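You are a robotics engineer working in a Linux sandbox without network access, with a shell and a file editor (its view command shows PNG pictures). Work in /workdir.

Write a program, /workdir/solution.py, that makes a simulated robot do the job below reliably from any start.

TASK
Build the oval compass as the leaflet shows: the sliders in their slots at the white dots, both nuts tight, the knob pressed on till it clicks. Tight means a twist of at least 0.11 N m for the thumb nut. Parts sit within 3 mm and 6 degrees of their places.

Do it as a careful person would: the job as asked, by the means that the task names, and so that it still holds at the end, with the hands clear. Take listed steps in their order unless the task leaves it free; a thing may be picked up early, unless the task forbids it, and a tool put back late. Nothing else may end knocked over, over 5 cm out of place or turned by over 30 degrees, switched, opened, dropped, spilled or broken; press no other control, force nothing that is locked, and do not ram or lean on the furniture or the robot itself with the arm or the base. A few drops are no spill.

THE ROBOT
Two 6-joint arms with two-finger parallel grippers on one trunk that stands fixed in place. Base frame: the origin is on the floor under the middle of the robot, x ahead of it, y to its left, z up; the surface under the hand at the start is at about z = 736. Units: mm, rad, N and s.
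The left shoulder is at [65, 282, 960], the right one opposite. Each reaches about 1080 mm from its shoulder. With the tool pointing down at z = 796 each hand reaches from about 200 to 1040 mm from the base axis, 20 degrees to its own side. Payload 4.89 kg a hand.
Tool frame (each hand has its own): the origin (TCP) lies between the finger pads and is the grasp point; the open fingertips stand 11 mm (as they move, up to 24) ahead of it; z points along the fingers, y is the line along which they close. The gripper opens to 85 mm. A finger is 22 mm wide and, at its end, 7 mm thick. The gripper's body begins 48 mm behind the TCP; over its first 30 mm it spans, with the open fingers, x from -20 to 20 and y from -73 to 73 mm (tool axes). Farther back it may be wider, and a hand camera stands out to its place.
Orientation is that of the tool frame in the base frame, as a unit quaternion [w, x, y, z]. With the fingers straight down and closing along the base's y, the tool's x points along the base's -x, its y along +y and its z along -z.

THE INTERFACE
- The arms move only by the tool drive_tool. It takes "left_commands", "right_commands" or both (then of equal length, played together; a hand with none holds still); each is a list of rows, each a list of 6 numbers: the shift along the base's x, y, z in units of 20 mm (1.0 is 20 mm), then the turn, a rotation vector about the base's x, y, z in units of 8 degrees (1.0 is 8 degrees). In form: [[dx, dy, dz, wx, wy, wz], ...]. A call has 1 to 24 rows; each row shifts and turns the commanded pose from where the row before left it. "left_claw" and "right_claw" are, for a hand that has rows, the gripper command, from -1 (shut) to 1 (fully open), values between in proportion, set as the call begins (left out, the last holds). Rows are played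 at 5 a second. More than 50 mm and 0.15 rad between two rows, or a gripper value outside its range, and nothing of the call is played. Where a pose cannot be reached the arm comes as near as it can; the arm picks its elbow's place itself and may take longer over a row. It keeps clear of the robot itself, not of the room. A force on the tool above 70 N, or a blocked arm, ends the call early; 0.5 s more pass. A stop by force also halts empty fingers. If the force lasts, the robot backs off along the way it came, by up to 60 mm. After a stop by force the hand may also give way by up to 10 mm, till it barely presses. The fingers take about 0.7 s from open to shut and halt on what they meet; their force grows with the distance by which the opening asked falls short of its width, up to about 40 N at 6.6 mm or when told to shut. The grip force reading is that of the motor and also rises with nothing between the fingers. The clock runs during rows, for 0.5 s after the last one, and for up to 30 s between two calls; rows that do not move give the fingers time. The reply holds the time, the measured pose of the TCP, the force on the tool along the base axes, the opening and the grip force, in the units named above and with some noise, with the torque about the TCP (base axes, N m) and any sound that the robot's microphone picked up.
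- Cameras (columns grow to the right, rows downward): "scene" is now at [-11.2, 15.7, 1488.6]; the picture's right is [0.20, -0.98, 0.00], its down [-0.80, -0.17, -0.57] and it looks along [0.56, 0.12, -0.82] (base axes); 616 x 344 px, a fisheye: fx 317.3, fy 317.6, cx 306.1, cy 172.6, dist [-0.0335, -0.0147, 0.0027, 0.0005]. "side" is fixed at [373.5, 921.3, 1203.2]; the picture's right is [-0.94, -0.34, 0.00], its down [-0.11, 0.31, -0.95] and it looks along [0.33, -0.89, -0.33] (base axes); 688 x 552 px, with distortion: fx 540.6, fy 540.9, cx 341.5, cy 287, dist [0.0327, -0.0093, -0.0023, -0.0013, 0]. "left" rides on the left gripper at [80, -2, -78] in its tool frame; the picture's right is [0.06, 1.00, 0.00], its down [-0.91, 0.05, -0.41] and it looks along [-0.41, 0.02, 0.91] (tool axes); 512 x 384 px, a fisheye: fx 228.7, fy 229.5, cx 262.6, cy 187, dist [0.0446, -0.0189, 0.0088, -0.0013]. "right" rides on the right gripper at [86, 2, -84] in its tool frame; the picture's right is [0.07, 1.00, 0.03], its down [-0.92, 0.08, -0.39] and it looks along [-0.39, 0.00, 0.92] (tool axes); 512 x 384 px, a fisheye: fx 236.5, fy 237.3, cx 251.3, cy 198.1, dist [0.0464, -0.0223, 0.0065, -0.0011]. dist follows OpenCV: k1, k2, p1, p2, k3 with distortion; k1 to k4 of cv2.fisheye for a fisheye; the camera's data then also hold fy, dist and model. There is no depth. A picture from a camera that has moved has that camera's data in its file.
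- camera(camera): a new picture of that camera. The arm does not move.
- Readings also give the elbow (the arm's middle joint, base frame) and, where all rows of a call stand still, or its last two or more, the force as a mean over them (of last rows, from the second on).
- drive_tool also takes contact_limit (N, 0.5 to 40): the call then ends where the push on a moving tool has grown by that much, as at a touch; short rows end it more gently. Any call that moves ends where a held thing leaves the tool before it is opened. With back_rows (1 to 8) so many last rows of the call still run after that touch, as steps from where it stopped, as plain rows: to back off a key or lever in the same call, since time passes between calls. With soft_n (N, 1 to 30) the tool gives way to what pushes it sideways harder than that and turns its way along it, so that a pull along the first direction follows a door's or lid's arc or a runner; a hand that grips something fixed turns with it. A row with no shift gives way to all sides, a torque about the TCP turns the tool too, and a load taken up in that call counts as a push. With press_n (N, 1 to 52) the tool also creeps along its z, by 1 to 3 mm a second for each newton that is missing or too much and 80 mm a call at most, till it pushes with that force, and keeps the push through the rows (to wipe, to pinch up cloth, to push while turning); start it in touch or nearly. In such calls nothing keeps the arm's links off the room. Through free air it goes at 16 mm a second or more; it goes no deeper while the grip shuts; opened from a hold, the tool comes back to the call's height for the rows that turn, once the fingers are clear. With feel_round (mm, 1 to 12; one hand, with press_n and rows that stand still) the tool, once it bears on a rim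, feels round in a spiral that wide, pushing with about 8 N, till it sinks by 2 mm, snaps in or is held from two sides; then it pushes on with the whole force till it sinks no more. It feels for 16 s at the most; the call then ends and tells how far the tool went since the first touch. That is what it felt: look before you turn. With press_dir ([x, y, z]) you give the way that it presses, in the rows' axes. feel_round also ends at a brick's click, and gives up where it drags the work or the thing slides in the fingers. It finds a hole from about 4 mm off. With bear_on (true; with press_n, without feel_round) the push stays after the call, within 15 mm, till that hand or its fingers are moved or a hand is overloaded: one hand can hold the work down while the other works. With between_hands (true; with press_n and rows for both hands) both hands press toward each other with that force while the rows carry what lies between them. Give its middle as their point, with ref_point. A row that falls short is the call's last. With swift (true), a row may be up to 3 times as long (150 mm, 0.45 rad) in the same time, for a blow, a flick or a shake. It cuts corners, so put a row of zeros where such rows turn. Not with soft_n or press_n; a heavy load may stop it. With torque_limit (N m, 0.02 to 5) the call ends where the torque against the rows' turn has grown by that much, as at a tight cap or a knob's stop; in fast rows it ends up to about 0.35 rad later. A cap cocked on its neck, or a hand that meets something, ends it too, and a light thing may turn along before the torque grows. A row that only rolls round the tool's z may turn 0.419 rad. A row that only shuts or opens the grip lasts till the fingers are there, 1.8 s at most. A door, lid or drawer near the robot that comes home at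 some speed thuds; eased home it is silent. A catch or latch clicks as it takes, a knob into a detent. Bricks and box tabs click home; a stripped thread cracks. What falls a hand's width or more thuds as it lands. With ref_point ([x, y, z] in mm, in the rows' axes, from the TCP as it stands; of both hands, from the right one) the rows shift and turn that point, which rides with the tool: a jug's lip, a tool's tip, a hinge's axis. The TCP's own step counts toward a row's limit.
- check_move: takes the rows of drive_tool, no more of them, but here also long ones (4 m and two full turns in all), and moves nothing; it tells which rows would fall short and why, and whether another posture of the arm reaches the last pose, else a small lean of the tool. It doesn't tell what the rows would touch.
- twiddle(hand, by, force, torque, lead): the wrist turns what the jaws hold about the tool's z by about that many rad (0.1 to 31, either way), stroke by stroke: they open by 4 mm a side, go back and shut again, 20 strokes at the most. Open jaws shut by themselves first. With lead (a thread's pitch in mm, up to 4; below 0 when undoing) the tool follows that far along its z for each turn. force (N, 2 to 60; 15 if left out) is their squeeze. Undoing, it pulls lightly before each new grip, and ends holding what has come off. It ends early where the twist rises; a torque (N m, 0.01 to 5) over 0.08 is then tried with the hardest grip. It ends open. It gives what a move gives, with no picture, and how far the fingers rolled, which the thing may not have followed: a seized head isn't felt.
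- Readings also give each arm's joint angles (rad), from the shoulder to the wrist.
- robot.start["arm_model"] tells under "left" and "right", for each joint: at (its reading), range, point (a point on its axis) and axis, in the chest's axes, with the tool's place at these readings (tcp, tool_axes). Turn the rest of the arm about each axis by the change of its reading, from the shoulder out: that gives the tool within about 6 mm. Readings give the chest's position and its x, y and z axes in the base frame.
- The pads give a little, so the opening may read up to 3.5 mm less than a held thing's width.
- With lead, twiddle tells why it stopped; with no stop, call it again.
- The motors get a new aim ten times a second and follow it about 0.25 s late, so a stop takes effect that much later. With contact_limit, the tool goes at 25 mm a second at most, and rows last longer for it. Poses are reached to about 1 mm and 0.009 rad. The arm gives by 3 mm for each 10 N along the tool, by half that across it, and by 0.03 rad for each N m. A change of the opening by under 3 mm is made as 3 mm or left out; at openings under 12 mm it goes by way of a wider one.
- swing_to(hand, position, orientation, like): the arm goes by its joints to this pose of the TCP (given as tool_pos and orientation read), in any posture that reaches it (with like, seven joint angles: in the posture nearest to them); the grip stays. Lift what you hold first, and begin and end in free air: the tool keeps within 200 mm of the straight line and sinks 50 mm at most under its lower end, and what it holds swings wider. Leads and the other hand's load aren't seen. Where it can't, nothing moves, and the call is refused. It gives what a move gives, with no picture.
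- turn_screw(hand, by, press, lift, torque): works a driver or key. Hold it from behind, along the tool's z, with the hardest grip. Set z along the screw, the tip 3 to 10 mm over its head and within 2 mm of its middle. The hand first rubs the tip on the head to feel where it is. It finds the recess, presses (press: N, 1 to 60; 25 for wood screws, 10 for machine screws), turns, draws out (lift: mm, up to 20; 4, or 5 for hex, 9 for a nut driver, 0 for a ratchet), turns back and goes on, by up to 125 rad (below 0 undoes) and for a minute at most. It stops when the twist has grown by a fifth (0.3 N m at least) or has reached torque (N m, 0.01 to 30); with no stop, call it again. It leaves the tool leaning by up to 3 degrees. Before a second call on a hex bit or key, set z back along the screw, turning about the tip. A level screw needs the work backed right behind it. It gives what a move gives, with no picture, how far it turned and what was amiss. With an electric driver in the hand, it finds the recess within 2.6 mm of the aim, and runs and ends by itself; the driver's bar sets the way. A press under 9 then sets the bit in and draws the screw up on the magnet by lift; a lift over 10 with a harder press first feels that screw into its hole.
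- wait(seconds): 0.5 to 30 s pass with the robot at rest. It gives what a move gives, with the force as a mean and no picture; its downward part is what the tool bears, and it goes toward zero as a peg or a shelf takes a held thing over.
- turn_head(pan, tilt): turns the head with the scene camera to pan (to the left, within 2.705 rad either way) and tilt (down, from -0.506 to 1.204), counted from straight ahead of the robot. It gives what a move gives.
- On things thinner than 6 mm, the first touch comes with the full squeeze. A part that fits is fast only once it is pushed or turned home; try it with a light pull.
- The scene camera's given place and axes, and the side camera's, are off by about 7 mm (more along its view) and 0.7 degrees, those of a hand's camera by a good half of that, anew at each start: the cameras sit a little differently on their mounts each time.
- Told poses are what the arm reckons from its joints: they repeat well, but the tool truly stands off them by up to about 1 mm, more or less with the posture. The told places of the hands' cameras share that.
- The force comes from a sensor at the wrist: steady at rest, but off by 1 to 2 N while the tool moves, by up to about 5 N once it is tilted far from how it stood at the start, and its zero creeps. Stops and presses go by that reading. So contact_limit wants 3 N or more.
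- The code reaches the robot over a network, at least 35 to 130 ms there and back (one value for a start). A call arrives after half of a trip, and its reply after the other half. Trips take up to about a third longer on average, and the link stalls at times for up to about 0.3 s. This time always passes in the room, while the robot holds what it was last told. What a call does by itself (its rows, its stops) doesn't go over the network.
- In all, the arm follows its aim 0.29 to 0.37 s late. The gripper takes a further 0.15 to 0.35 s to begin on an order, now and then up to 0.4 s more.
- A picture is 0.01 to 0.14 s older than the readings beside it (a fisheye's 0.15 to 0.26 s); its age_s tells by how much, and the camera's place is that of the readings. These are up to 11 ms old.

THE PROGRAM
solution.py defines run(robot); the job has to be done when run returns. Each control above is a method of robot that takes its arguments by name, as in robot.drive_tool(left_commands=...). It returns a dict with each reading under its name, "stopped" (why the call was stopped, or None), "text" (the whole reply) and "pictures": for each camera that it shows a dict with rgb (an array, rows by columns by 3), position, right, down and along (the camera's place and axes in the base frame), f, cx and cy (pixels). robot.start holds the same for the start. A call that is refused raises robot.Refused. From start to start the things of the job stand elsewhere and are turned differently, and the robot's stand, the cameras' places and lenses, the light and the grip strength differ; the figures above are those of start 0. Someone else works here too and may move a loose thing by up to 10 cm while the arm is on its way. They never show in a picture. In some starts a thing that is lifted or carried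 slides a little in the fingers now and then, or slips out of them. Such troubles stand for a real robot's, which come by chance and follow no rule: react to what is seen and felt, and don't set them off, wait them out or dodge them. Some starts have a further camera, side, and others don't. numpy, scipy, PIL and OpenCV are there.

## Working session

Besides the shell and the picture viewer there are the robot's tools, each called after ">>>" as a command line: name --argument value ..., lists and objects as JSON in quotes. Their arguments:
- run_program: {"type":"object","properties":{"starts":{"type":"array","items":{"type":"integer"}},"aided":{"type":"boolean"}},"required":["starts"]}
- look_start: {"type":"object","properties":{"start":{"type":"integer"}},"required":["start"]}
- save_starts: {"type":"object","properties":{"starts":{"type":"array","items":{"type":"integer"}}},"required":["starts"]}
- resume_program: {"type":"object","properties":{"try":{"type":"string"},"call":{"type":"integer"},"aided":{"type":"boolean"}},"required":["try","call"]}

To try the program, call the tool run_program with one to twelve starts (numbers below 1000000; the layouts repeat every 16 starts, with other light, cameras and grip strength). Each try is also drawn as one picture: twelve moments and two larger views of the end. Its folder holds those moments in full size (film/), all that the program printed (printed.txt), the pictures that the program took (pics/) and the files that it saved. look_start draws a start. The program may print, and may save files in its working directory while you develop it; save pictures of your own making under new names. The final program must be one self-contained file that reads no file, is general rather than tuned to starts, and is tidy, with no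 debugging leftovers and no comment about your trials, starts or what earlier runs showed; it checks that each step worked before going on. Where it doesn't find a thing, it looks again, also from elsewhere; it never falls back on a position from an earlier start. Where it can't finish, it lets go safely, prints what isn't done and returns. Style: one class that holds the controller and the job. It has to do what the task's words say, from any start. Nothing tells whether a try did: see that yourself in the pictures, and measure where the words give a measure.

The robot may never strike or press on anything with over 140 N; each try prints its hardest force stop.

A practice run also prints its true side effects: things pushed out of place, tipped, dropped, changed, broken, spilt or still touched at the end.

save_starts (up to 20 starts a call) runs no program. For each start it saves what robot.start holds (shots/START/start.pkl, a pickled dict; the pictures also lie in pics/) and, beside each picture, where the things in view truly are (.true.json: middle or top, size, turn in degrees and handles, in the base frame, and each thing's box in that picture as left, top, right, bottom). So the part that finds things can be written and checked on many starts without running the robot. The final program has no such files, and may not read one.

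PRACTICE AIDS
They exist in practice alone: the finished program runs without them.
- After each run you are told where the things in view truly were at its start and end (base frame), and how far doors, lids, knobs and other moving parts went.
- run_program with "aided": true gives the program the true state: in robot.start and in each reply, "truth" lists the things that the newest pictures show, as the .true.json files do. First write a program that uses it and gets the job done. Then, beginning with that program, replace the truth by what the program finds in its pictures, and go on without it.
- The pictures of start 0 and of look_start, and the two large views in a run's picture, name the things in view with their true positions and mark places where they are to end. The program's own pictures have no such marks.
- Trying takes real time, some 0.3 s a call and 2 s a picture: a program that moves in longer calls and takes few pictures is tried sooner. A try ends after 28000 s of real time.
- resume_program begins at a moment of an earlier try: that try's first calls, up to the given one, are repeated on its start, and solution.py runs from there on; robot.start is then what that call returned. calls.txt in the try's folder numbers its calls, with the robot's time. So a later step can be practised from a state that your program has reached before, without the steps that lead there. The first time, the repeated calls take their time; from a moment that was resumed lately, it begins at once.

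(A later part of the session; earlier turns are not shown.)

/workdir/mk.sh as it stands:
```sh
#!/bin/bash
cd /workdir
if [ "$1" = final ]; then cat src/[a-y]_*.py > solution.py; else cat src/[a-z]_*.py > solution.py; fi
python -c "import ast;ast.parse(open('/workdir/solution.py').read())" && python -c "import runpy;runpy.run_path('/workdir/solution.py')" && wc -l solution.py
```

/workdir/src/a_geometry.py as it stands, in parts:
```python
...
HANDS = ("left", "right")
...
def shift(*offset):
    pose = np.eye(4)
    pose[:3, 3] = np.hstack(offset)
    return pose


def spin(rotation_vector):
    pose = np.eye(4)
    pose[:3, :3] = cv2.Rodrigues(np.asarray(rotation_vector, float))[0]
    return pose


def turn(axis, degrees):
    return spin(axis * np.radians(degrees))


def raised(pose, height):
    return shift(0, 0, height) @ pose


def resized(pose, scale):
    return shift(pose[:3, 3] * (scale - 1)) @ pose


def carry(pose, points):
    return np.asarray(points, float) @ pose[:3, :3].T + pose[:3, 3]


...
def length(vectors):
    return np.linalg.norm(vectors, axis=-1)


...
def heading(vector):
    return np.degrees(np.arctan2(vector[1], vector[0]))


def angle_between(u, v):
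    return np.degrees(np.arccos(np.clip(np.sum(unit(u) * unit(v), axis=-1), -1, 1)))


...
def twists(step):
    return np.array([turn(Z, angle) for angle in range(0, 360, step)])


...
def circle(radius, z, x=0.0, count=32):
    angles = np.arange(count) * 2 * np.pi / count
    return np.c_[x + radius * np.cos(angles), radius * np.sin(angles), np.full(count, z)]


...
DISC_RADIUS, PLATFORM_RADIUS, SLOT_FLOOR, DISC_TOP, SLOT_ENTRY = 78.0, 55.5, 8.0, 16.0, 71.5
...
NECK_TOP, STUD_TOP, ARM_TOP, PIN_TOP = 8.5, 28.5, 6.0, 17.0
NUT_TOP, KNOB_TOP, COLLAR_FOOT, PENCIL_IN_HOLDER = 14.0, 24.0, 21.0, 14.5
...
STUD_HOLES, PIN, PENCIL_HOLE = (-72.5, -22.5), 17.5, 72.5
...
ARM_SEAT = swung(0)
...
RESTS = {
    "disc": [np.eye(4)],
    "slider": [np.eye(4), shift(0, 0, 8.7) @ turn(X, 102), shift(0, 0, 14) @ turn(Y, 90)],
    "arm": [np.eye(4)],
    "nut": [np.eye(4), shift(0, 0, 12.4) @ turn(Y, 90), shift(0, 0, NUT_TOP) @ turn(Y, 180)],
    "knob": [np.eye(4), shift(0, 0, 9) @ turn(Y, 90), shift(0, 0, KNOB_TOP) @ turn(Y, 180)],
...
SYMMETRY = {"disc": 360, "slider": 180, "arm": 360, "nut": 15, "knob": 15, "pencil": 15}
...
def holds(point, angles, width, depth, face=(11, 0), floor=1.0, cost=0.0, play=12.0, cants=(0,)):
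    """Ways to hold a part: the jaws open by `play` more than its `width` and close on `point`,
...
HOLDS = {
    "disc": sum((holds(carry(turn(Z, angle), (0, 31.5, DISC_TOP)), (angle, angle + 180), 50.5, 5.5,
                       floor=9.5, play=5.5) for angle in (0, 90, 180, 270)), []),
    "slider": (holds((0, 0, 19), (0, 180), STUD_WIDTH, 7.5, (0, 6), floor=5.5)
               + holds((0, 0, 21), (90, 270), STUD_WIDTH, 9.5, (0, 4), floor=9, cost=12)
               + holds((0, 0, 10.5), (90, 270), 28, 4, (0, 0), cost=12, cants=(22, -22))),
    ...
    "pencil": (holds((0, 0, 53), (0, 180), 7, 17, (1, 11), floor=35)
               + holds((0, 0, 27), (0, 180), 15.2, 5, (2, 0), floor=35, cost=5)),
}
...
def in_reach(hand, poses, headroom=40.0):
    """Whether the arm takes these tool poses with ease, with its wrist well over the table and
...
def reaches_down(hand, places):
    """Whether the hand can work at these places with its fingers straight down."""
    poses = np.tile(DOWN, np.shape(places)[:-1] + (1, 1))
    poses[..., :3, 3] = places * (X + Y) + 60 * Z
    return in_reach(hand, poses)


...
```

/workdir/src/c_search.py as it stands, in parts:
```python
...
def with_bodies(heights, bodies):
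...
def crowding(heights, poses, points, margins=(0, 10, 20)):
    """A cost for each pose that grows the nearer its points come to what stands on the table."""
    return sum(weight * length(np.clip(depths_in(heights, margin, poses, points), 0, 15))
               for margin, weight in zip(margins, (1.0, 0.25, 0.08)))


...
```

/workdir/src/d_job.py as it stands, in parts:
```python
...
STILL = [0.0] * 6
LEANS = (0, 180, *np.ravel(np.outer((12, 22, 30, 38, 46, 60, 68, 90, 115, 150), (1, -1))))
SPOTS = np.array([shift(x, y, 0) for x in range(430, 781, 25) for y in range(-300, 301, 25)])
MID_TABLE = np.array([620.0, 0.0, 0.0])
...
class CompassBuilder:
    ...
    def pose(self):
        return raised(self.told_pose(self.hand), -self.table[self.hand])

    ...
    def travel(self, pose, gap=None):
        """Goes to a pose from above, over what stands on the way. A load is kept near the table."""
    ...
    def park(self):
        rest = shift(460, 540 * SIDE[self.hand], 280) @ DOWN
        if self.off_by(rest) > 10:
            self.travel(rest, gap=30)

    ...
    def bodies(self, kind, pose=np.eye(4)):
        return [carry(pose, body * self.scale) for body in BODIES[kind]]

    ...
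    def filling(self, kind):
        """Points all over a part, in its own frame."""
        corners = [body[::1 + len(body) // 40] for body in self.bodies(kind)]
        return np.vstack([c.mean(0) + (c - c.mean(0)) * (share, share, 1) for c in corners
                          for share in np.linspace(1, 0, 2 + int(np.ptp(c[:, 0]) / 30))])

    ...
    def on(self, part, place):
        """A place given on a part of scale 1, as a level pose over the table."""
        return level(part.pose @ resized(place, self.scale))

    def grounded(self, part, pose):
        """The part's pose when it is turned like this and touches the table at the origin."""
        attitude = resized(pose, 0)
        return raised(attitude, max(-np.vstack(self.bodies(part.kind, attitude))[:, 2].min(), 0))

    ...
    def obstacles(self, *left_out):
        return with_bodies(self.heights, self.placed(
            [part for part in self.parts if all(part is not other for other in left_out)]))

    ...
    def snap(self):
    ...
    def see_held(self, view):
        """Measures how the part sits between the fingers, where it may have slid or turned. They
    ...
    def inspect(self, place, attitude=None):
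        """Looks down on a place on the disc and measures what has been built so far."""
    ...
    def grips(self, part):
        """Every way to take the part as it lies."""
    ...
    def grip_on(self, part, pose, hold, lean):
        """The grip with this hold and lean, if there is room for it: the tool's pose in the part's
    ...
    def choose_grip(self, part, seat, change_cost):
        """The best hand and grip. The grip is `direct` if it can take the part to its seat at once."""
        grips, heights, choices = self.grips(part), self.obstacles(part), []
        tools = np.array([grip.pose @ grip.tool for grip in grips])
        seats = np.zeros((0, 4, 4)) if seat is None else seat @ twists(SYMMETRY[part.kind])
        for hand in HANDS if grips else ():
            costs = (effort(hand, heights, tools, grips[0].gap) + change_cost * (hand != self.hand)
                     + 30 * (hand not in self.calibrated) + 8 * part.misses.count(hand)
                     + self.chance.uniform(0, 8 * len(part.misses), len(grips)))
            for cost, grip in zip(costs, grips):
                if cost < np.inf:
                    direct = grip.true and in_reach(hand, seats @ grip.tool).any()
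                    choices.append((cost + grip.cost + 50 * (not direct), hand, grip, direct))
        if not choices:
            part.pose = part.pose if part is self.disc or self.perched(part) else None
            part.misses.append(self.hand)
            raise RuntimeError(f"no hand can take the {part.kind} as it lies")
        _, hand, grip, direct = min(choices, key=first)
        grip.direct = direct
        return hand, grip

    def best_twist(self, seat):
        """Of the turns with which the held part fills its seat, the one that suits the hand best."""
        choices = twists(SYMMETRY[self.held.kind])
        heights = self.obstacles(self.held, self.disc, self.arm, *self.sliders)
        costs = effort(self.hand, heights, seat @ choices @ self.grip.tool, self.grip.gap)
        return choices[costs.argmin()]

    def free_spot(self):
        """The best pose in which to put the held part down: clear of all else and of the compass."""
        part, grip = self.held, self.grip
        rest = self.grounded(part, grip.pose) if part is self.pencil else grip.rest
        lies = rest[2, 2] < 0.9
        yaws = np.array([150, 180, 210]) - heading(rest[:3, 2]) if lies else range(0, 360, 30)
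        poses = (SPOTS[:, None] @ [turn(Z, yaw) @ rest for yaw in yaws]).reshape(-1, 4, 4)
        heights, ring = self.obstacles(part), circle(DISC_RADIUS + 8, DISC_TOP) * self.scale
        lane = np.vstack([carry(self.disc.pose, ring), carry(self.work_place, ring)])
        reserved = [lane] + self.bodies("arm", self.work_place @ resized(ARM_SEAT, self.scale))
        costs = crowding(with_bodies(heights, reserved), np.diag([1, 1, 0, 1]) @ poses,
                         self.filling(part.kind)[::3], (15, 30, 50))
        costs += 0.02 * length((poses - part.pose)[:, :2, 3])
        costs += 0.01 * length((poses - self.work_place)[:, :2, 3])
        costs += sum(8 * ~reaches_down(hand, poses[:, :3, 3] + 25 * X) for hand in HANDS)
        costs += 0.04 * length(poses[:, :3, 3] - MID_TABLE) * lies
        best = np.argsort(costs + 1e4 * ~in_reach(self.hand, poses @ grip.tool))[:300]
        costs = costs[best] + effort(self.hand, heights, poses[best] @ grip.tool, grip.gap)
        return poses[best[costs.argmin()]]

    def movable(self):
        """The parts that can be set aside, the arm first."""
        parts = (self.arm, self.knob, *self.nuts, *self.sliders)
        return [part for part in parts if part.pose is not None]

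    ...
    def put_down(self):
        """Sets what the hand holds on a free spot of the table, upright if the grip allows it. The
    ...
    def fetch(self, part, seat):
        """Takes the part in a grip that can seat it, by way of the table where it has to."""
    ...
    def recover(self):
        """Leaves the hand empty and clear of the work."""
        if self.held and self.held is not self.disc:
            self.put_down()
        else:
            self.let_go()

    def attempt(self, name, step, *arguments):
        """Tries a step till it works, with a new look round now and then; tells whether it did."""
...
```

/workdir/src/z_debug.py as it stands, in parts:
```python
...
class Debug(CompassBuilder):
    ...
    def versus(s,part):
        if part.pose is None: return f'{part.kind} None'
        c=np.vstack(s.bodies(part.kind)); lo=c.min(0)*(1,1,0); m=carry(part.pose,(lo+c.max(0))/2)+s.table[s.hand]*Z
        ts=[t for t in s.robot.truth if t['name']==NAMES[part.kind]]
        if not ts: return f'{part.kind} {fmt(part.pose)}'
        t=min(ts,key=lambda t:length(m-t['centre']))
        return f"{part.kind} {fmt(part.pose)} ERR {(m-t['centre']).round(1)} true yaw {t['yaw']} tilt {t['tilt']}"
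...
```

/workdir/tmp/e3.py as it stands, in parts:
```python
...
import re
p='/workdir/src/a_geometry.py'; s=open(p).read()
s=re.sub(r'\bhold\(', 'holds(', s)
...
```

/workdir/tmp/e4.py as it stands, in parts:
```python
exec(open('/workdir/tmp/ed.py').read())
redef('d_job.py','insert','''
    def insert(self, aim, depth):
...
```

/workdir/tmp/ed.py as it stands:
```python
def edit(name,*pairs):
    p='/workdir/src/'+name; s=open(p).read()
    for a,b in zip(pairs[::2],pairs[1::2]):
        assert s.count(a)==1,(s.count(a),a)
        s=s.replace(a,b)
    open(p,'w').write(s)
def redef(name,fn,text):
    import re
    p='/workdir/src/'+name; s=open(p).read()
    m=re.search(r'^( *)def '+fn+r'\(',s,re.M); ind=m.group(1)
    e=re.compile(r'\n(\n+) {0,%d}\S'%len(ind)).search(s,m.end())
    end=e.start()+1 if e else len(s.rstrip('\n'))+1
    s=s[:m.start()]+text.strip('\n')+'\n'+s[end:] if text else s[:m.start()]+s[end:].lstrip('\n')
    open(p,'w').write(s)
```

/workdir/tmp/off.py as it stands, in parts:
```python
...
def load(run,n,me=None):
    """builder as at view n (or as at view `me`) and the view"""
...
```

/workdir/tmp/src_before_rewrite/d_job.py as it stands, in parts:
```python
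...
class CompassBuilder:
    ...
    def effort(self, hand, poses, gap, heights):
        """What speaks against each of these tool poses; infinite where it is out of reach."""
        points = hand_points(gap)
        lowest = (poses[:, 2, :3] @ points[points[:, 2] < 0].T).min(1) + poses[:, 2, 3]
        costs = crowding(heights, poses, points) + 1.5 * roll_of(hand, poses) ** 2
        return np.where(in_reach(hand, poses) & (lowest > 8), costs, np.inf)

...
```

```bash
cd /workdir && python - <<'EOF'
exec(open('/workdir/tmp/ed.py').read())
edit('a_geometry.py',"""               + holds((0, 0, 27), (0, 180), 15.2""","""               + holds((0, 0, 44), (0, 180), 7, 8, (1, 14), floor=35, cost=7)
               + holds((0, 0, 27), (0, 180), 15.2""")
edit('d_job.py',"38, 46, 60, 68","38, 46, 52, 60, 68")
EOF
cat > tmp/p2.py <<'EOF'
exec(open('/workdir/tmp/off.py').read())
b,v=load('036_start307',75)
part=b.pencil
for k in (0.93,1.07):
  b.scale=k; part.pose=shift(630,-125,0)@turn(Z,30)@resized(RESTS['pencil'][1],k)
  gs=[g for g in b.grips(part) if g.true]
  for g in gs: print(k,f"lean {180-angle_between(g.tool[:3,2],Z):.0f} cost {g.cost:.1f}", carry(g.tool,[(11,0,24.3),(-11,0,24.3)]).round(1).tolist())
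done=set()
for g in gs:
    lean=round(180-angle_between(g.tool[:3,2],Z))
    if lean in done: continue
    done.add(lean); print('lean',lean,'seat L|R ; pick (count of 12 yaws) right | right with the 3 yaws')
    for x in range(450,901,75):
        row=lambda h:' '.join(f"{int(in_reach(h,shift(x,y,1.5)@twists(15)@g.tool).sum()):2d}" for y in range(-300,301,100))
        rest=b.grounded(part,part.pose); rest=turn(Z,-heading(rest[:3,2]))@rest
        pick=lambda h,ys:' '.join(f"{int(in_reach(h,np.array([shift(x,y,0)@turn(Z,a)@rest@g.tool for a in ys])).sum()):2d}" for y in range(-300,301,100))
        print(x,row('left'),'|',row('right'),' ; ',pick('right',range(0,360,30)),'|',pick('right',(150,180,210)))
EOF
python tmp/p2.py
```

```text
0.93 lean 52 cost 33.4 [[-10.7, 0.0, 43.7], [2.9, 0.0, 61.0]]
0.93 lean 60 cost 32.0 [[2.9, -0.0, 60.3], [-8.1, 0.0, 41.2]]
0.93 lean 68 cost 31.6 [[3.0, -0.0, 60.0], [-5.3, 0.0, 39.6]]
0.93 lean 38 cost 37.0 [[-13.8, 0.0, 40.7], [3.5, 0.0, 54.3]]
0.93 lean 46 cost 31.1 [[-11.6, 0.0, 36.8], [3.7, 0.0, 52.7]]
0.93 lean 52 cost 30.7 [[-9.8, 0.0, 34.6], [3.7, 0.0, 52.0]]
0.93 lean 60 cost 31.2 [[3.4, -0.0, 51.6], [-7.6, 0.0, 32.6]]
1.07 lean 46 cost 32.9 [[-11.6, 0.0, 52.7], [3.6, 0.0, 68.5]]
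1.07 lean 52 cost 30.7 [[-9.8, 0.0, 50.4], [3.7, 0.0, 67.8]]
1.07 lean 60 cost 29.6 [[-7.3, 0.0, 48.2], [3.7, 0.0, 67.2]]
1.07 lean 60 cost 29.6 [[3.7, -0.0, 67.2], [-7.3, 0.0, 48.2]]
1.07 lean 68 cost 29.4 [[3.8, -0.0, 67.1], [-4.5, 0.0, 46.7]]
1.07 lean 30 cost 41.3 [[-14.7, 0.0, 50.6], [4.3, 0.0, 61.6]]
1.07 lean 38 cost 32.9 [[-12.8, 0.0, 45.6], [4.6, 0.0, 59.1]]
1.07 lean 46 cost 30.4 [[-10.6, 0.0, 42.0], [4.7, 0.0, 57.9]]
1.07 lean 52 cost 30.1 [[-8.8, 0.0, 40.0], [4.7, 0.0, 57.4]]
1.07 lean 60 cost 30.4 [[4.7, -0.0, 57.0], [-6.3, 0.0, 38.0]]
1.07 lean 68 cost 32.7 [[2.6, -0.0, 57.9], [-5.6, 0.0, 37.5]]
1.07 lean 60 cost 49.0 [[0.4, -0.0, 59.5], [-10.6, 0.0, 40.5]]
1.07 lean 68 cost 48.7 [[0.5, -0.0, 58.7], [-7.7, 0.0, 38.3]]
1.07 lean 60 cost 49.0 [[-0.4, 0.0, 59.5], [10.6, 0.0, 40.5]]
1.07 lean 68 cost 48.7 [[-0.5, 0.0, 58.7], [7.7, 0.0, 38.3]]
lean 46 seat L|R ; pick (count of 12 yaws) right | right with the 3 yaws
450 12 16 20 20 14 10 10 | 10 10 14 20 20 16 12  ;   8  8  8  9  6  3  3 |  0  0  1  1  1  1  1
525 12 15 19 19 18 15 12 | 12 15 18 19 19 15 12  ;   8  9  9  7  5  3  1 |  0  1  1  1  1  1  0
600 11 14 17 20 20 20 16 | 16 20 20 20 17 14 11  ;   9  9  8  6  5  3  1 |  0  0  1  1  1  1  0
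675 10 13 14 17 20 20 20 | 20 20 20 17 14 13 10  ;   7  7  6  4  4  3  1 |  0  0  1  1  1  1  0
750  7 10 12 15 16 18 19 | 19 18 16 15 12 10  7  ;   5  5  3  4  3  2  0 |  0  0  0  1  1  1  0
825  3  8 10 12 14 15 16 | 16 15 14 12 10  8  3  ;   4  3  2  1  2  1  1 |  0  0  0  0  1  0  0
900  0  4  8 10 11 13 13 | 13 13 11 10  8  4  0  ;   3  3  2  1  2  0  0 |  0  0  0  0  1  0  0
lean 52 seat L|R ; pick (count of 12 yaws) right | right with the 3 yaws
450 12 16 19 17 13 10 10 | 10 10 13 17 19 16 12  ;   8  7  8 10  8  5  4 |  0  0  1  2  2  2  1
525 11 14 19 19 16 14 12 | 12 14 16 19 19 14 11  ;   8  9 10 11  8  5  3 |  0  1  2  2  2  2  1
600 11 13 16 19 19 20 15 | 15 20 19 19 16 13 11  ;  10 10 10  8  7  4  3 |  1  1  1  2  2  2  1
675 10 12 14 16 18 20 19 | 19 20 18 16 14 12 10  ;  11  9  7  7  6  4  3 |  2  2  1  2  2  2  1
750  7 10 12 14 16 17 18 | 18 17 16 14 12 10  7  ;   8  7  6  5  5  4  2 |  2  2  1  1  2  2  1
825  5  8 10 12 14 15 16 | 16 15 14 12 10  8  5  ;   6  7  5  4  4  3  0 |  2  2  1  1  2  1  0
900  0  5  8 10 11 12 12 | 12 12 11 10  8  5  0  ;   5  4  4  3  3  2  0 |  2  1  1  1  1  1  0
lean 60 seat L|R ; pick (count of 12 yaws) right | right with the 3 yaws
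450  1  2  6  6  6  7  6 |  6  7  6  6  6  2  1  ;   8  7  9 10 11  7  5 |  0  0  1  2  2  3  2
525  0  1  5  6  6  6  7 |  7  6  6  6  5  1  0  ;   8  9 10 11  9  6  5 |  0  1  2  2  2  2  2
600  0  0  2  6  6  6  6 |  6  6  6  6  2  0  0  ;  10 10 11 10  7  6  3 |  1  1  2  2  2  2  1
675  0  0  1  3  4  6  7 |  7  6  4  3  1  0  0  ;  11 11  9  8  6  5  4 |  2  2  2  2  2  2  1
750  0  0  0  1  1  5  4 |  4  5  1  1  0  0  0  ;   9  8  8  6  5  4  3 |  2  2  3  2  2  2  1
825  0  0  0  0  0  1  1 |  1  1  0  0  0  0  0  ;   7  7  6  5  4  3  1 |  2  2  2  2  2  1  0
900  0  0  0  0  0  0  0 |  0  0  0  0  0  0  0  ;   6  5  5  4  3  2  0 |  2  2  2  2  1  1  0
lean 68 seat L|R ; pick (count of 12 yaws) right | right with the 3 yaws
450  0  2  4 11 12 12 12 | 12 12 12 11  4  2  0  ;   6  5  7 11 10  9  6 |  0  0  1  3  3  3  2
525  0  1  3  7 11 12 12 | 12 12 11  7  3  1  0  ;   7  7  9 11 10  8  6 |  0  1  2  3  3  3  2
600  0  0  1  2  6 10 11 | 11 10  6  2  1  0  0  ;   9 10 10 11 10  8  5 |  1  3  3  3  3  3  2
675  0  0  0  1  3  4  7 |  7  4  3  1  0  0  0  ;  11 10 10  9  8  6  5 |  3  3  3  3  3  3  2
750  0  0  0  0  1  1  3 |  3  1  1  0  0  0  0  ;  11 10  9  7  6  5  4 |  3  3  3  3  3  3  2
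825  0  0  0  0  0  0  1 |  1  0  0  0  0  0  0  ;   8  8  7  7  5  4  2 |  3  3  3  3  3  2  1
900  0  0  0  0  0  0  0 |  0  0  0  0  0  0  0  ;   7  6  6  5  3  2  0 |  3  3  3  3  2  1  0
lean 30 seat L|R ; pick (count of 12 yaws) right | right with the 3 yaws
450 13 21 21 21 15 12 10 | 10 12 15 21 21 21 13  ;   7  7  6  4  2  1  0 |  0  0  0  0  0  0  0
525 12 18 20 21 21 18 14 | 14 18 21 21 20 18 12  ;   7  6  5  2  2  1  0 |  0  0  0  0  0  0  0
600 11 15 20 21 21 21 21 | 21 21 21 21 20 15 11  ;   6  4  3  1  0  0  0 |  0  0  0  0  0  0  0
675  9 13 16 21 21 20 21 | 21 20 21 21 16 13  9  ;   2  2  1  0  0  0  0 |  0  0  0  0  0  0  0
750  5 10 13 17 20 21 21 | 21 21 20 17 13 10  5  ;   1  1  1  0  0  0  0 |  0  0  0  0  0  0  0
825  0  6 10 13 15 17 18 | 18 17 15 13 10  6  0  ;   0  0  0  0  0  0  0 |  0  0  0  0  0  0  0
900  0  0  6  9 12 13 14 | 14 13 12  9  6  0  0  ;   0  0  0  0  0  0  0 |  0  0  0  0  0  0  0
lean 38 seat L|R ; pick (count of 12 yaws) right | right with the 3 yaws
450 13 18 20 20 15 11 10 | 10 11 15 20 20 18 13  ;   7  7  7  7  3  1  1 |  0  0  0  0  0  0  0
525 12 16 20 21 20 15 13 | 13 15 20 21 20 16 12  ;   7  7  6  5  2  1  0 |  0  0  0  0  0  0  0
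600 11 15 18 21 21 20 20 | 20 20 21 21 18 15 11  ;   7  7  3  3  2  0  0 |  0  0  0  0  0  0  0
675  9 13 16 19 21 20 21 | 21 20 21 19 16 13  9  ;   5  3  2  1  1  0  0 |  0  0  0  0  0  0  0
750  7 10 13 15 18 20 21 | 21 20 18 15 13 10  7  ;   3  2  1  1  1  0  0 |  0  0  0  0  0  0  0
825  1  8 10 13 14 15 16 | 16 15 14 13 10  8  1  ;   2  0  0  0  0  0  0 |  0  0  0  0  0  0  0
900  0  2  7 10 12 13 14 | 14 13 12 10  7  2  0  ;   1  0  0  0  0  0  0 |  0  0  0  0  0  0  0
```

```bash
cd /workdir && cat > tmp/e5.py <<'EOF'
exec(open('/workdir/tmp/ed.py').read())
redef('d_job.py','grips','''
    def grips(self, part, pose):
        """Every way to take the part when it lies in this pose."""
        poses = [pose @ turn(Z, twist) for twist in range(0, 180, SYMMETRY[part.kind])]
        slope = pose[2, 1]
        if part is self.arm and abs(slope) > 0.1:
            poses += [raised(pose @ spin(-np.arcsin(slope) * X), -11 * self.scale * abs(slope))]
        ways = itertools.product(poses, HOLDS[part.kind], LEANS)
        return [grip for grip in (self.grip_on(part, *one) for one in ways) if grip]
''')
edit('d_job.py',"self.grips(part), self.obstacles","self.grips(part, part.pose), self.obstacles")
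redef('d_job.py','free_spot','''
    def free_spot(self):
        """The best pose in which to put the held part down: clear of all else and of the compass
        and, if it is to lie, turned so that the next grip can stand it up."""
        part, grip = self.held, self.grip
        rest = self.grounded(part, grip.pose) if part is self.pencil else grip.rest
        spots = (SPOTS[:, None] @ twists(30)).reshape(-1, 4, 4)
        poses = spots @ rest
        heights, ring = self.obstacles(part), circle(DISC_RADIUS + 8, DISC_TOP) * self.scale
        lane = np.vstack([carry(self.disc.pose, ring), carry(self.work_place, ring)])
        reserved = [lane] + self.bodies("arm", self.work_place @ resized(ARM_SEAT, self.scale))
        costs = crowding(with_bodies(heights, reserved), np.diag([1, 1, 0, 1]) @ poses,
                         self.filling(part.kind)[::3], (15, 30, 50))
        costs += 0.02 * length((poses - part.pose)[:, :2, 3])
        costs += 0.01 * length((poses - self.work_place)[:, :2, 3])
        costs += sum(8 * ~reaches_down(hand, poses[:, :3, 3] + 25 * X) for hand in HANDS)
        if rest[2, 2] < 0.9:
            tools = [one.pose @ one.tool for one in self.grips(part, rest) if one.rest[2, 2] > 0.9]
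            costs += sum(20 / len(tools) * ~in_reach(self.hand, spots @ tool) for tool in tools)
            costs += 0.04 * length(poses[:, :3, 3] - MID_TABLE)
        best = np.argsort(costs + 1e4 * ~in_reach(self.hand, poses @ grip.tool))[:300]
        costs = costs[best] + effort(self.hand, heights, poses[best] @ grip.tool, grip.gap)
        return poses[best[costs.argmin()]]
''')
EOF
python tmp/e5.py; cat tmp/mkres.sh
```

```text
#!/bin/bash
# mkres.sh run:view ...  < body (python using b); picks the state whose tool pose matches
cd /workdir; ./mk.sh >/dev/null
cat >> solution.py <<EOT

def run(robot):
    global CHAOS
    CHAOS=()
    ds=[pickle.load(gzip.open('/workdir/runs/%s/v%03d.pkl'%(x.split(':')[0],int(x.split(':')[1])))) for x in "$*".split()]
    d=min(ds,key=lambda d:sum(length(np.subtract(d['state'][h+'_tool_pos'],robot.start[h+'_tool_pos'])) for h in HANDS))
    b=Debug.__new__(Debug); vars(b).update(d['me'])
    b.heights=b.heights.astype(np.float32); b.robot=Spy(robot); b.state=robot.start
    def S(t=''): print(t,fmt(b.pose()),b.reading('ft_force'),b.reading('moment'),b.reading('finger_gap'),(b.state['stopped'] or '')[:200],b.state.get('heard') or '')
EOT
sed 's/^/    /' >> solution.py
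```

```bash
cd /workdir && tmp/mkres.sh 036_start307:70 <<'EOF'
global LEANS
keep=LEANS
place = shift(PENCIL_HOLE, 0, ARM_TOP - COLLAR_FOOT)
for lean in (46,38,52,46):
    LEANS=(lean,-lean,90,-90)
    try:
        seat=b.on(b.arm,place); b.fetch(b.pencil,seat); tw=b.best_twist(seat)
        v=b.inspect(ARM_SEAT @ shift(40, 0, ARM_TOP), seat@tw@b.grip.tool); print(lean,'before',b.versus(b.pencil))
        b.see_held(v); print(lean,'after',b.versus(b.pencil))
        b.travel(raised(seat@tw@b.grip.tool,40)); b.snap(); print(lean,'over',b.versus(b.pencil))
        b.put_down()
    except RuntimeError as e:
        print(lean,e); b.recover()
LEANS=(46,-46,90,-90)
print(b.attempt('pencil',b.fit_pencil)); b.park()
EOF
```

```text
(no output)
```

>>> resume_program --try "036_start307" --call 379 --aided true

```text
start 307: the program ran to its end; ended at 1104 s after 129 calls; force stops 0; side effects: none; picture: runs/041_start307/film.png
truly, at the start (base frame, mm): slotted disc middle [802.0, 49.0, 755.0], turned -11.0 degrees; stud slider middle [557.0, -118.0, 761.0], turned 166.0 degrees; stud slider middle [733.0, -264.0, 761.0], turned 156.0 degrees; drawing arm middle [802.0, 256.0, 755.0], turned -27.0 degrees; collared pencil middle [916.0, -240.0, 798.0], turned -104.0 degrees; thumb nut middle [834.0, -201.0, 754.0], turned 91.0 degrees; thumb nut middle [710.0, -307.0, 754.0], turned -65.0 degrees; guide knob middle [576.0, -285.0, 756.0], turned -22.0 degrees; set case middle [677.0, -559.0, 752.0], turned -105.0 degrees; arm rest middle [841.0, 175.0, 757.0], turned -107.0 degrees; stem cap middle [723.0, 363.0, 774.0], turned -74.0 degrees; set case middle [678.0, -662.0, 752.0], turned -92.0 degrees; stem cap middle [714.0, 397.0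, 774.0], turned -74.0 degrees; stem cap middle [766.0, 375.0, 774.0], turned -74.0 degrees; peg block middle [735.0, 403.0, 759.0], turned -74.0 degrees; stem cap middle [756.0, 409.0, 774.0], turned -74.0 degrees
truly, at the end (base frame, mm): slotted disc middle [705.0, 2.0, 755.0], turned -13.0 degrees; stud slider middle [696.0, -36.0, 769.0], turned -103.0 degrees; stud slider middle [734.0, -5.0, 769.0], turned 166.0 degrees; drawing arm middle [750.0, 10.0, 771.0], turned 41.0 degrees; collared pencil middle [802.0, 55.0, 784.0], turned 132.0 degrees; thumb nut middle [696.0, -36.0, 776.0], turned -21.0 degrees; thumb nut middle [734.0, -5.0, 776.0], turned -149.0 degrees; guide knob middle [762.0, 21.0, 780.0], turned -173.0 degrees; set case middle [677.0, -559.0, 752.0], turned -105.0 degrees; stem cap middle [704.0, 432.0, 774.0], turned -74.0 degrees; set case middle [678.0, -662.0, 752.0], turned -92.0 degrees; stem cap middle [714.0, 397.0, 774.0], turned -74.0 degrees; stem cap middle [746.0, 444.0, 774.0], turned -74.0 degrees; stem cap middle [723.0, 363.0, 774.0], turned -74.0 degrees; peg block middle [735.0, 403.0, 759.0], turned -74.0 degrees; stem cap middle [756.0, 409.0, 774.0], turned -74.0 degrees
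46 before pencil <[805.9  17.   23.1] h-35.4 t46.2> ERR [-0.7  0.4  0.5] true yaw 72.0 tilt 49
46 after pencil <[804.9  16.7  24.6] h-35.4 t47.4> ERR [-1.3 -0.1  1.6] true yaw 72.0 tilt 49
46 over pencil <[801.2  55.8  42. ] h11.2 t0.3> ERR [-1.8 -1.1  0.7] true yaw 126.0 tilt 2
38 the pencil left the fingers
52 before pencil <[802.9  23.7  29.1] h-28.7 t52.1> ERR [ 0.1 -0.3 -0.2] true yaw 69.0 tilt 52
52 after pencil <[802.   23.9  29.3] h-28.6 t54.2> ERR [-0.1 -0.5 -1.1] true yaw 69.0 tilt 52
52 over pencil <[802.   54.7  40.9] h-19.1 t0.1> ERR [-0.  -0.2 -1.3] true yaw 84.0 tilt 2
46 the pencil left the fingers
pencil: the pencil left the fingers
True
```

```bash
cd /workdir && tmp/lg 041_start307 0 129 'fit |sight_part|align|probe|snap|see_disc|see_arm|recover|measure|true_up' 170 | sed -E 's/choose_grip \(.*\) -> \(/grip (/' | grep -v "grasp.*None"
```

```text
 4 802 grip (right, grip(lean 90 cost 148.5 direct False at [4.6 -0. 26.])) 
 6 809 drive 10 c4 <[802.9 -88.3 27.] h142.9 t174.5> F [-0.7, -0.4, -0.5] M 0.02 gap 26.6 
 7 811 drive 2 0 {} <[802.8 -88.3 27.1] h142.9 t174.5> F [-0.8, -0.6, -0.7] M 0.02 gap 15.2 
 8 813 free_spot () -> <[555. 0. 10.4] h83.0 t95.5> 
 10 823 drive 20 c4 <[551.4 -27.7 27.2] h-97.0 t174.3> F [-0.6, 0.3, 0.5] M -0.01 gap 15.2 TOUCH
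 12 826 put_down () -> None 
 16 832 grip (right, grip(lean 46 cost 31.0 direct True at [-3.9 0. 46.2])) 
 18 841 drive 9 c4 <[547.1 -64. 26.] h83.1 t130.3> F [0.1, 1.3, -1.0] M -0.05 gap 18.9 
 19 842 drive 2 0 {} <[547.1 -64. 26.1] h83.1 t130.8> F [0.0, 1.3, -0.7] M -0.07 gap 6.7 
 23 852 see_held (v4) -> None pencil <[804.9 16.7 24.6] h-35.4 t47.4> ERR [-1.3 -0.1 1.6] true yaw 72.0 tilt 49
 25 857 free_spot () -> <[555. 0. 10.4] h-97.0 t95.5> 
 28 868 drive 20 c4 <[561.8 62.6 28.1] h-97.2 t131.6> F [-0.9, -1.4, 0.7] M 0.15 gap 5.9 TOUCH
 30 872 put_down () -> None 
 34 878 grip (right, grip(lean 38 cost 36.0 direct True at [-5.1 0. 48.9])) 
 36 885 drive 9 c4 <[562.5 67.5 24.1] h-95.7 t122.3> F [-1.1, -2.2, 0.2] M 0.18 gap 18.9 
 37 887 drive 2 0 {} <[562.6 67.4 24.1] h-94.9 t122.4> F [-1.3, -2.1, -0.1] M 0.2 gap 5.9 
 39 893 drive 33 None {} <[655.2 -88.4 75.2] h166.8 t156.5> F [-0.7, -0.6, 0.1] M 0.07 gap 0.0 the held thing left the tool; the comm 
 45 901 grip (right, grip(lean 90 cost 38.5 direct False at [4.6 0. 26.])) 
 47 907 drive 10 c4 <[643.5 -81. 27.3] h-155.1 t174.6> F [-0.1, -0.5, 0.4] M 0.0 gap 26.6 
 48 908 drive 2 0 {} <[643.5 -81. 27.3] h-155.1 t174.6> F [-0.3, -0.3, 0.4] M 0.01 gap 15.2 
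 49 911 free_spot () -> <[555. -25. 10.4] h-95.1 t95.5> 
 51 919 drive 21 c4 <[557.3 2.4 27.1] h-94.8 t174.6> F [-0.1, -0.3, 0.3] M 0.01 gap 15.2 TOUCH
 53 922 put_down () -> None 
 57 928 grip (right, grip(lean 52 cost 30.5 direct True at [-3. 0. 44.8])) 
 59 936 drive 9 c4 <[560.8 39.1 26.7] h-95.2 t136.3> F [-1.0, -1.5, 0.5] M 0.15 gap 18.9 
 60 937 drive 2 0 {} <[560.8 39.1 26.8] h-95.2 t136.3> F [-0.9, -1.4, 0.8] M 0.14 gap 6.7 
 64 950 see_held (v12) -> None pencil <[802. 23.9 29.3] h-28.6 t54.2> ERR [-0.1 -0.5 -1.1] true yaw 69.0 tilt 52
 66 954 free_spot () -> <[555. 0. 10.4] h-95.0 t95.5> 
 69 966 drive 21 c4 <[560.3 61.6 27.3] h-94.6 t138.7> F [-1.0, -1.5, 0.6] M 0.15 gap 5.9 TOUCH
 71 969 put_down () -> None 
 75 976 grip (right, grip(lean 46 cost 31.0 direct True at [-3.9 0. 46.2])) 
 77 983 drive 9 c4 <[560. 64.8 26.1] h-93.7 t130.6> F [-0.9, -1.6, -0.1] M 0.17 gap 18.9 
 78 985 drive 2 0 {} <[560. 64.8 26.1] h-93.7 t130.6> F [-0.7, -1.5, 0.2] M 0.14 gap 5.9 
 80 992 drive 31 None {} <[766.7 -66.3 85.8] h125.1 t176.6> F [-0.7, -0.2, -0.1] M 0.01 gap 0.0 the held thing left the tool; the comm 
 86 1003 grip (right, grip(lean 90 cost 148.5 direct False at [4.6 0. 26.])) 
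 88 1009 drive 10 c4 <[758.6 -102.7 26.8] h139.5 t174.1> F [-0.3, 0.1, 0.1] M 0.0 gap 26.6 
 89 1011 drive 2 0 {} <[758.6 -102.6 26.9] h139.5 t174.1> F [0.0, 0.1, 0.4] M 0.0 gap 14.8 
 90 1013 free_spot () -> <[555. 0. 10.4] h-100.7 t95.5> 
 93 1024 drive 20 c4 <[560.3 27.4 27.] h-100.9 t174.3> F [0.1, 0.3, 0.4] M 0.03 gap 14.8 TOUCH
 95 1027 put_down () -> None 
 99 1033 grip (right, grip(lean 46 cost 31.0 direct True at [-3.9 0. 46.2])) 
101 1040 drive 9 c4 <[567.2 63.6 25.5] h-100.9 t130.6> F [-1.0, -1.5, 0.2] M 0.15 gap 18.9 
102 1042 drive 2 0 {} <[567.3 63.7 25.5] h-100.5 t130.6> F [-1.0, -1.3, 0.5] M 0.15 gap 5.9 
103 1044 drive 8 None {} <[567.5 63.8 52.9] h-100.5 t130.6> F [-1.0, -1.3, 0.2] M 0.13 gap 0.0 the held thing left the tool; the comma 
103 1044 fit_pencil () RAISED the pencil left the fingers
109 1053 grip (right, grip(lean 46 cost 31.0 direct True at [-4. 0. 46.2])) 
111 1060 drive 9 c4 <[568.8 66.8 26.1] h-100.4 t130.5> F [-0.8, -0.8, 0.5] M 0.13 gap 18.9 
112 1062 drive 2 0 {} <[568.8 66.9 26.1] h-100.4 t130.5> F [-0.9, -0.7, 0.6] M 0.15 gap 5.9 
116 1072 see_held (v22) -> None pencil <[789.9 6.1 23.9] h-70.6 t45.7> ERR [-0.4 0.4 -0.4] true yaw 42.0 tilt 46
118 1078 drive 6 c4 <[780.6 51.8 88.] h-169.2 t134.3> F [-0.9, -0.7, -1.5] M 0.08 gap 5.9 
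122 1088 drive 18 c4 <[780.2 50.2 63.3] h-169.0 t134.3> F [-0.9, -0.7, -1.6] M 0.08 gap 5.9 
122 1088 insert (<[780.4 51.5 64.1] h-168.9 t134.4>, 20.23) -> True 
126 1095 confirm (pencil, <[57.5 0. 6.] h0.0 t0.0>) -> None 
128 1098 fit_pencil () -> None 
```

```bash
cd /workdir && ./mk.sh && python tmp/unused.py && df -h /workdir | tail -1 && du -sh runs
```

```text
1908 solution.py
unused method __init__
unused globals {'run'}
attempt undefined {'trouble'}
/dev/vda        252G  6.4G   75G   8% /
4.7G	runs
```

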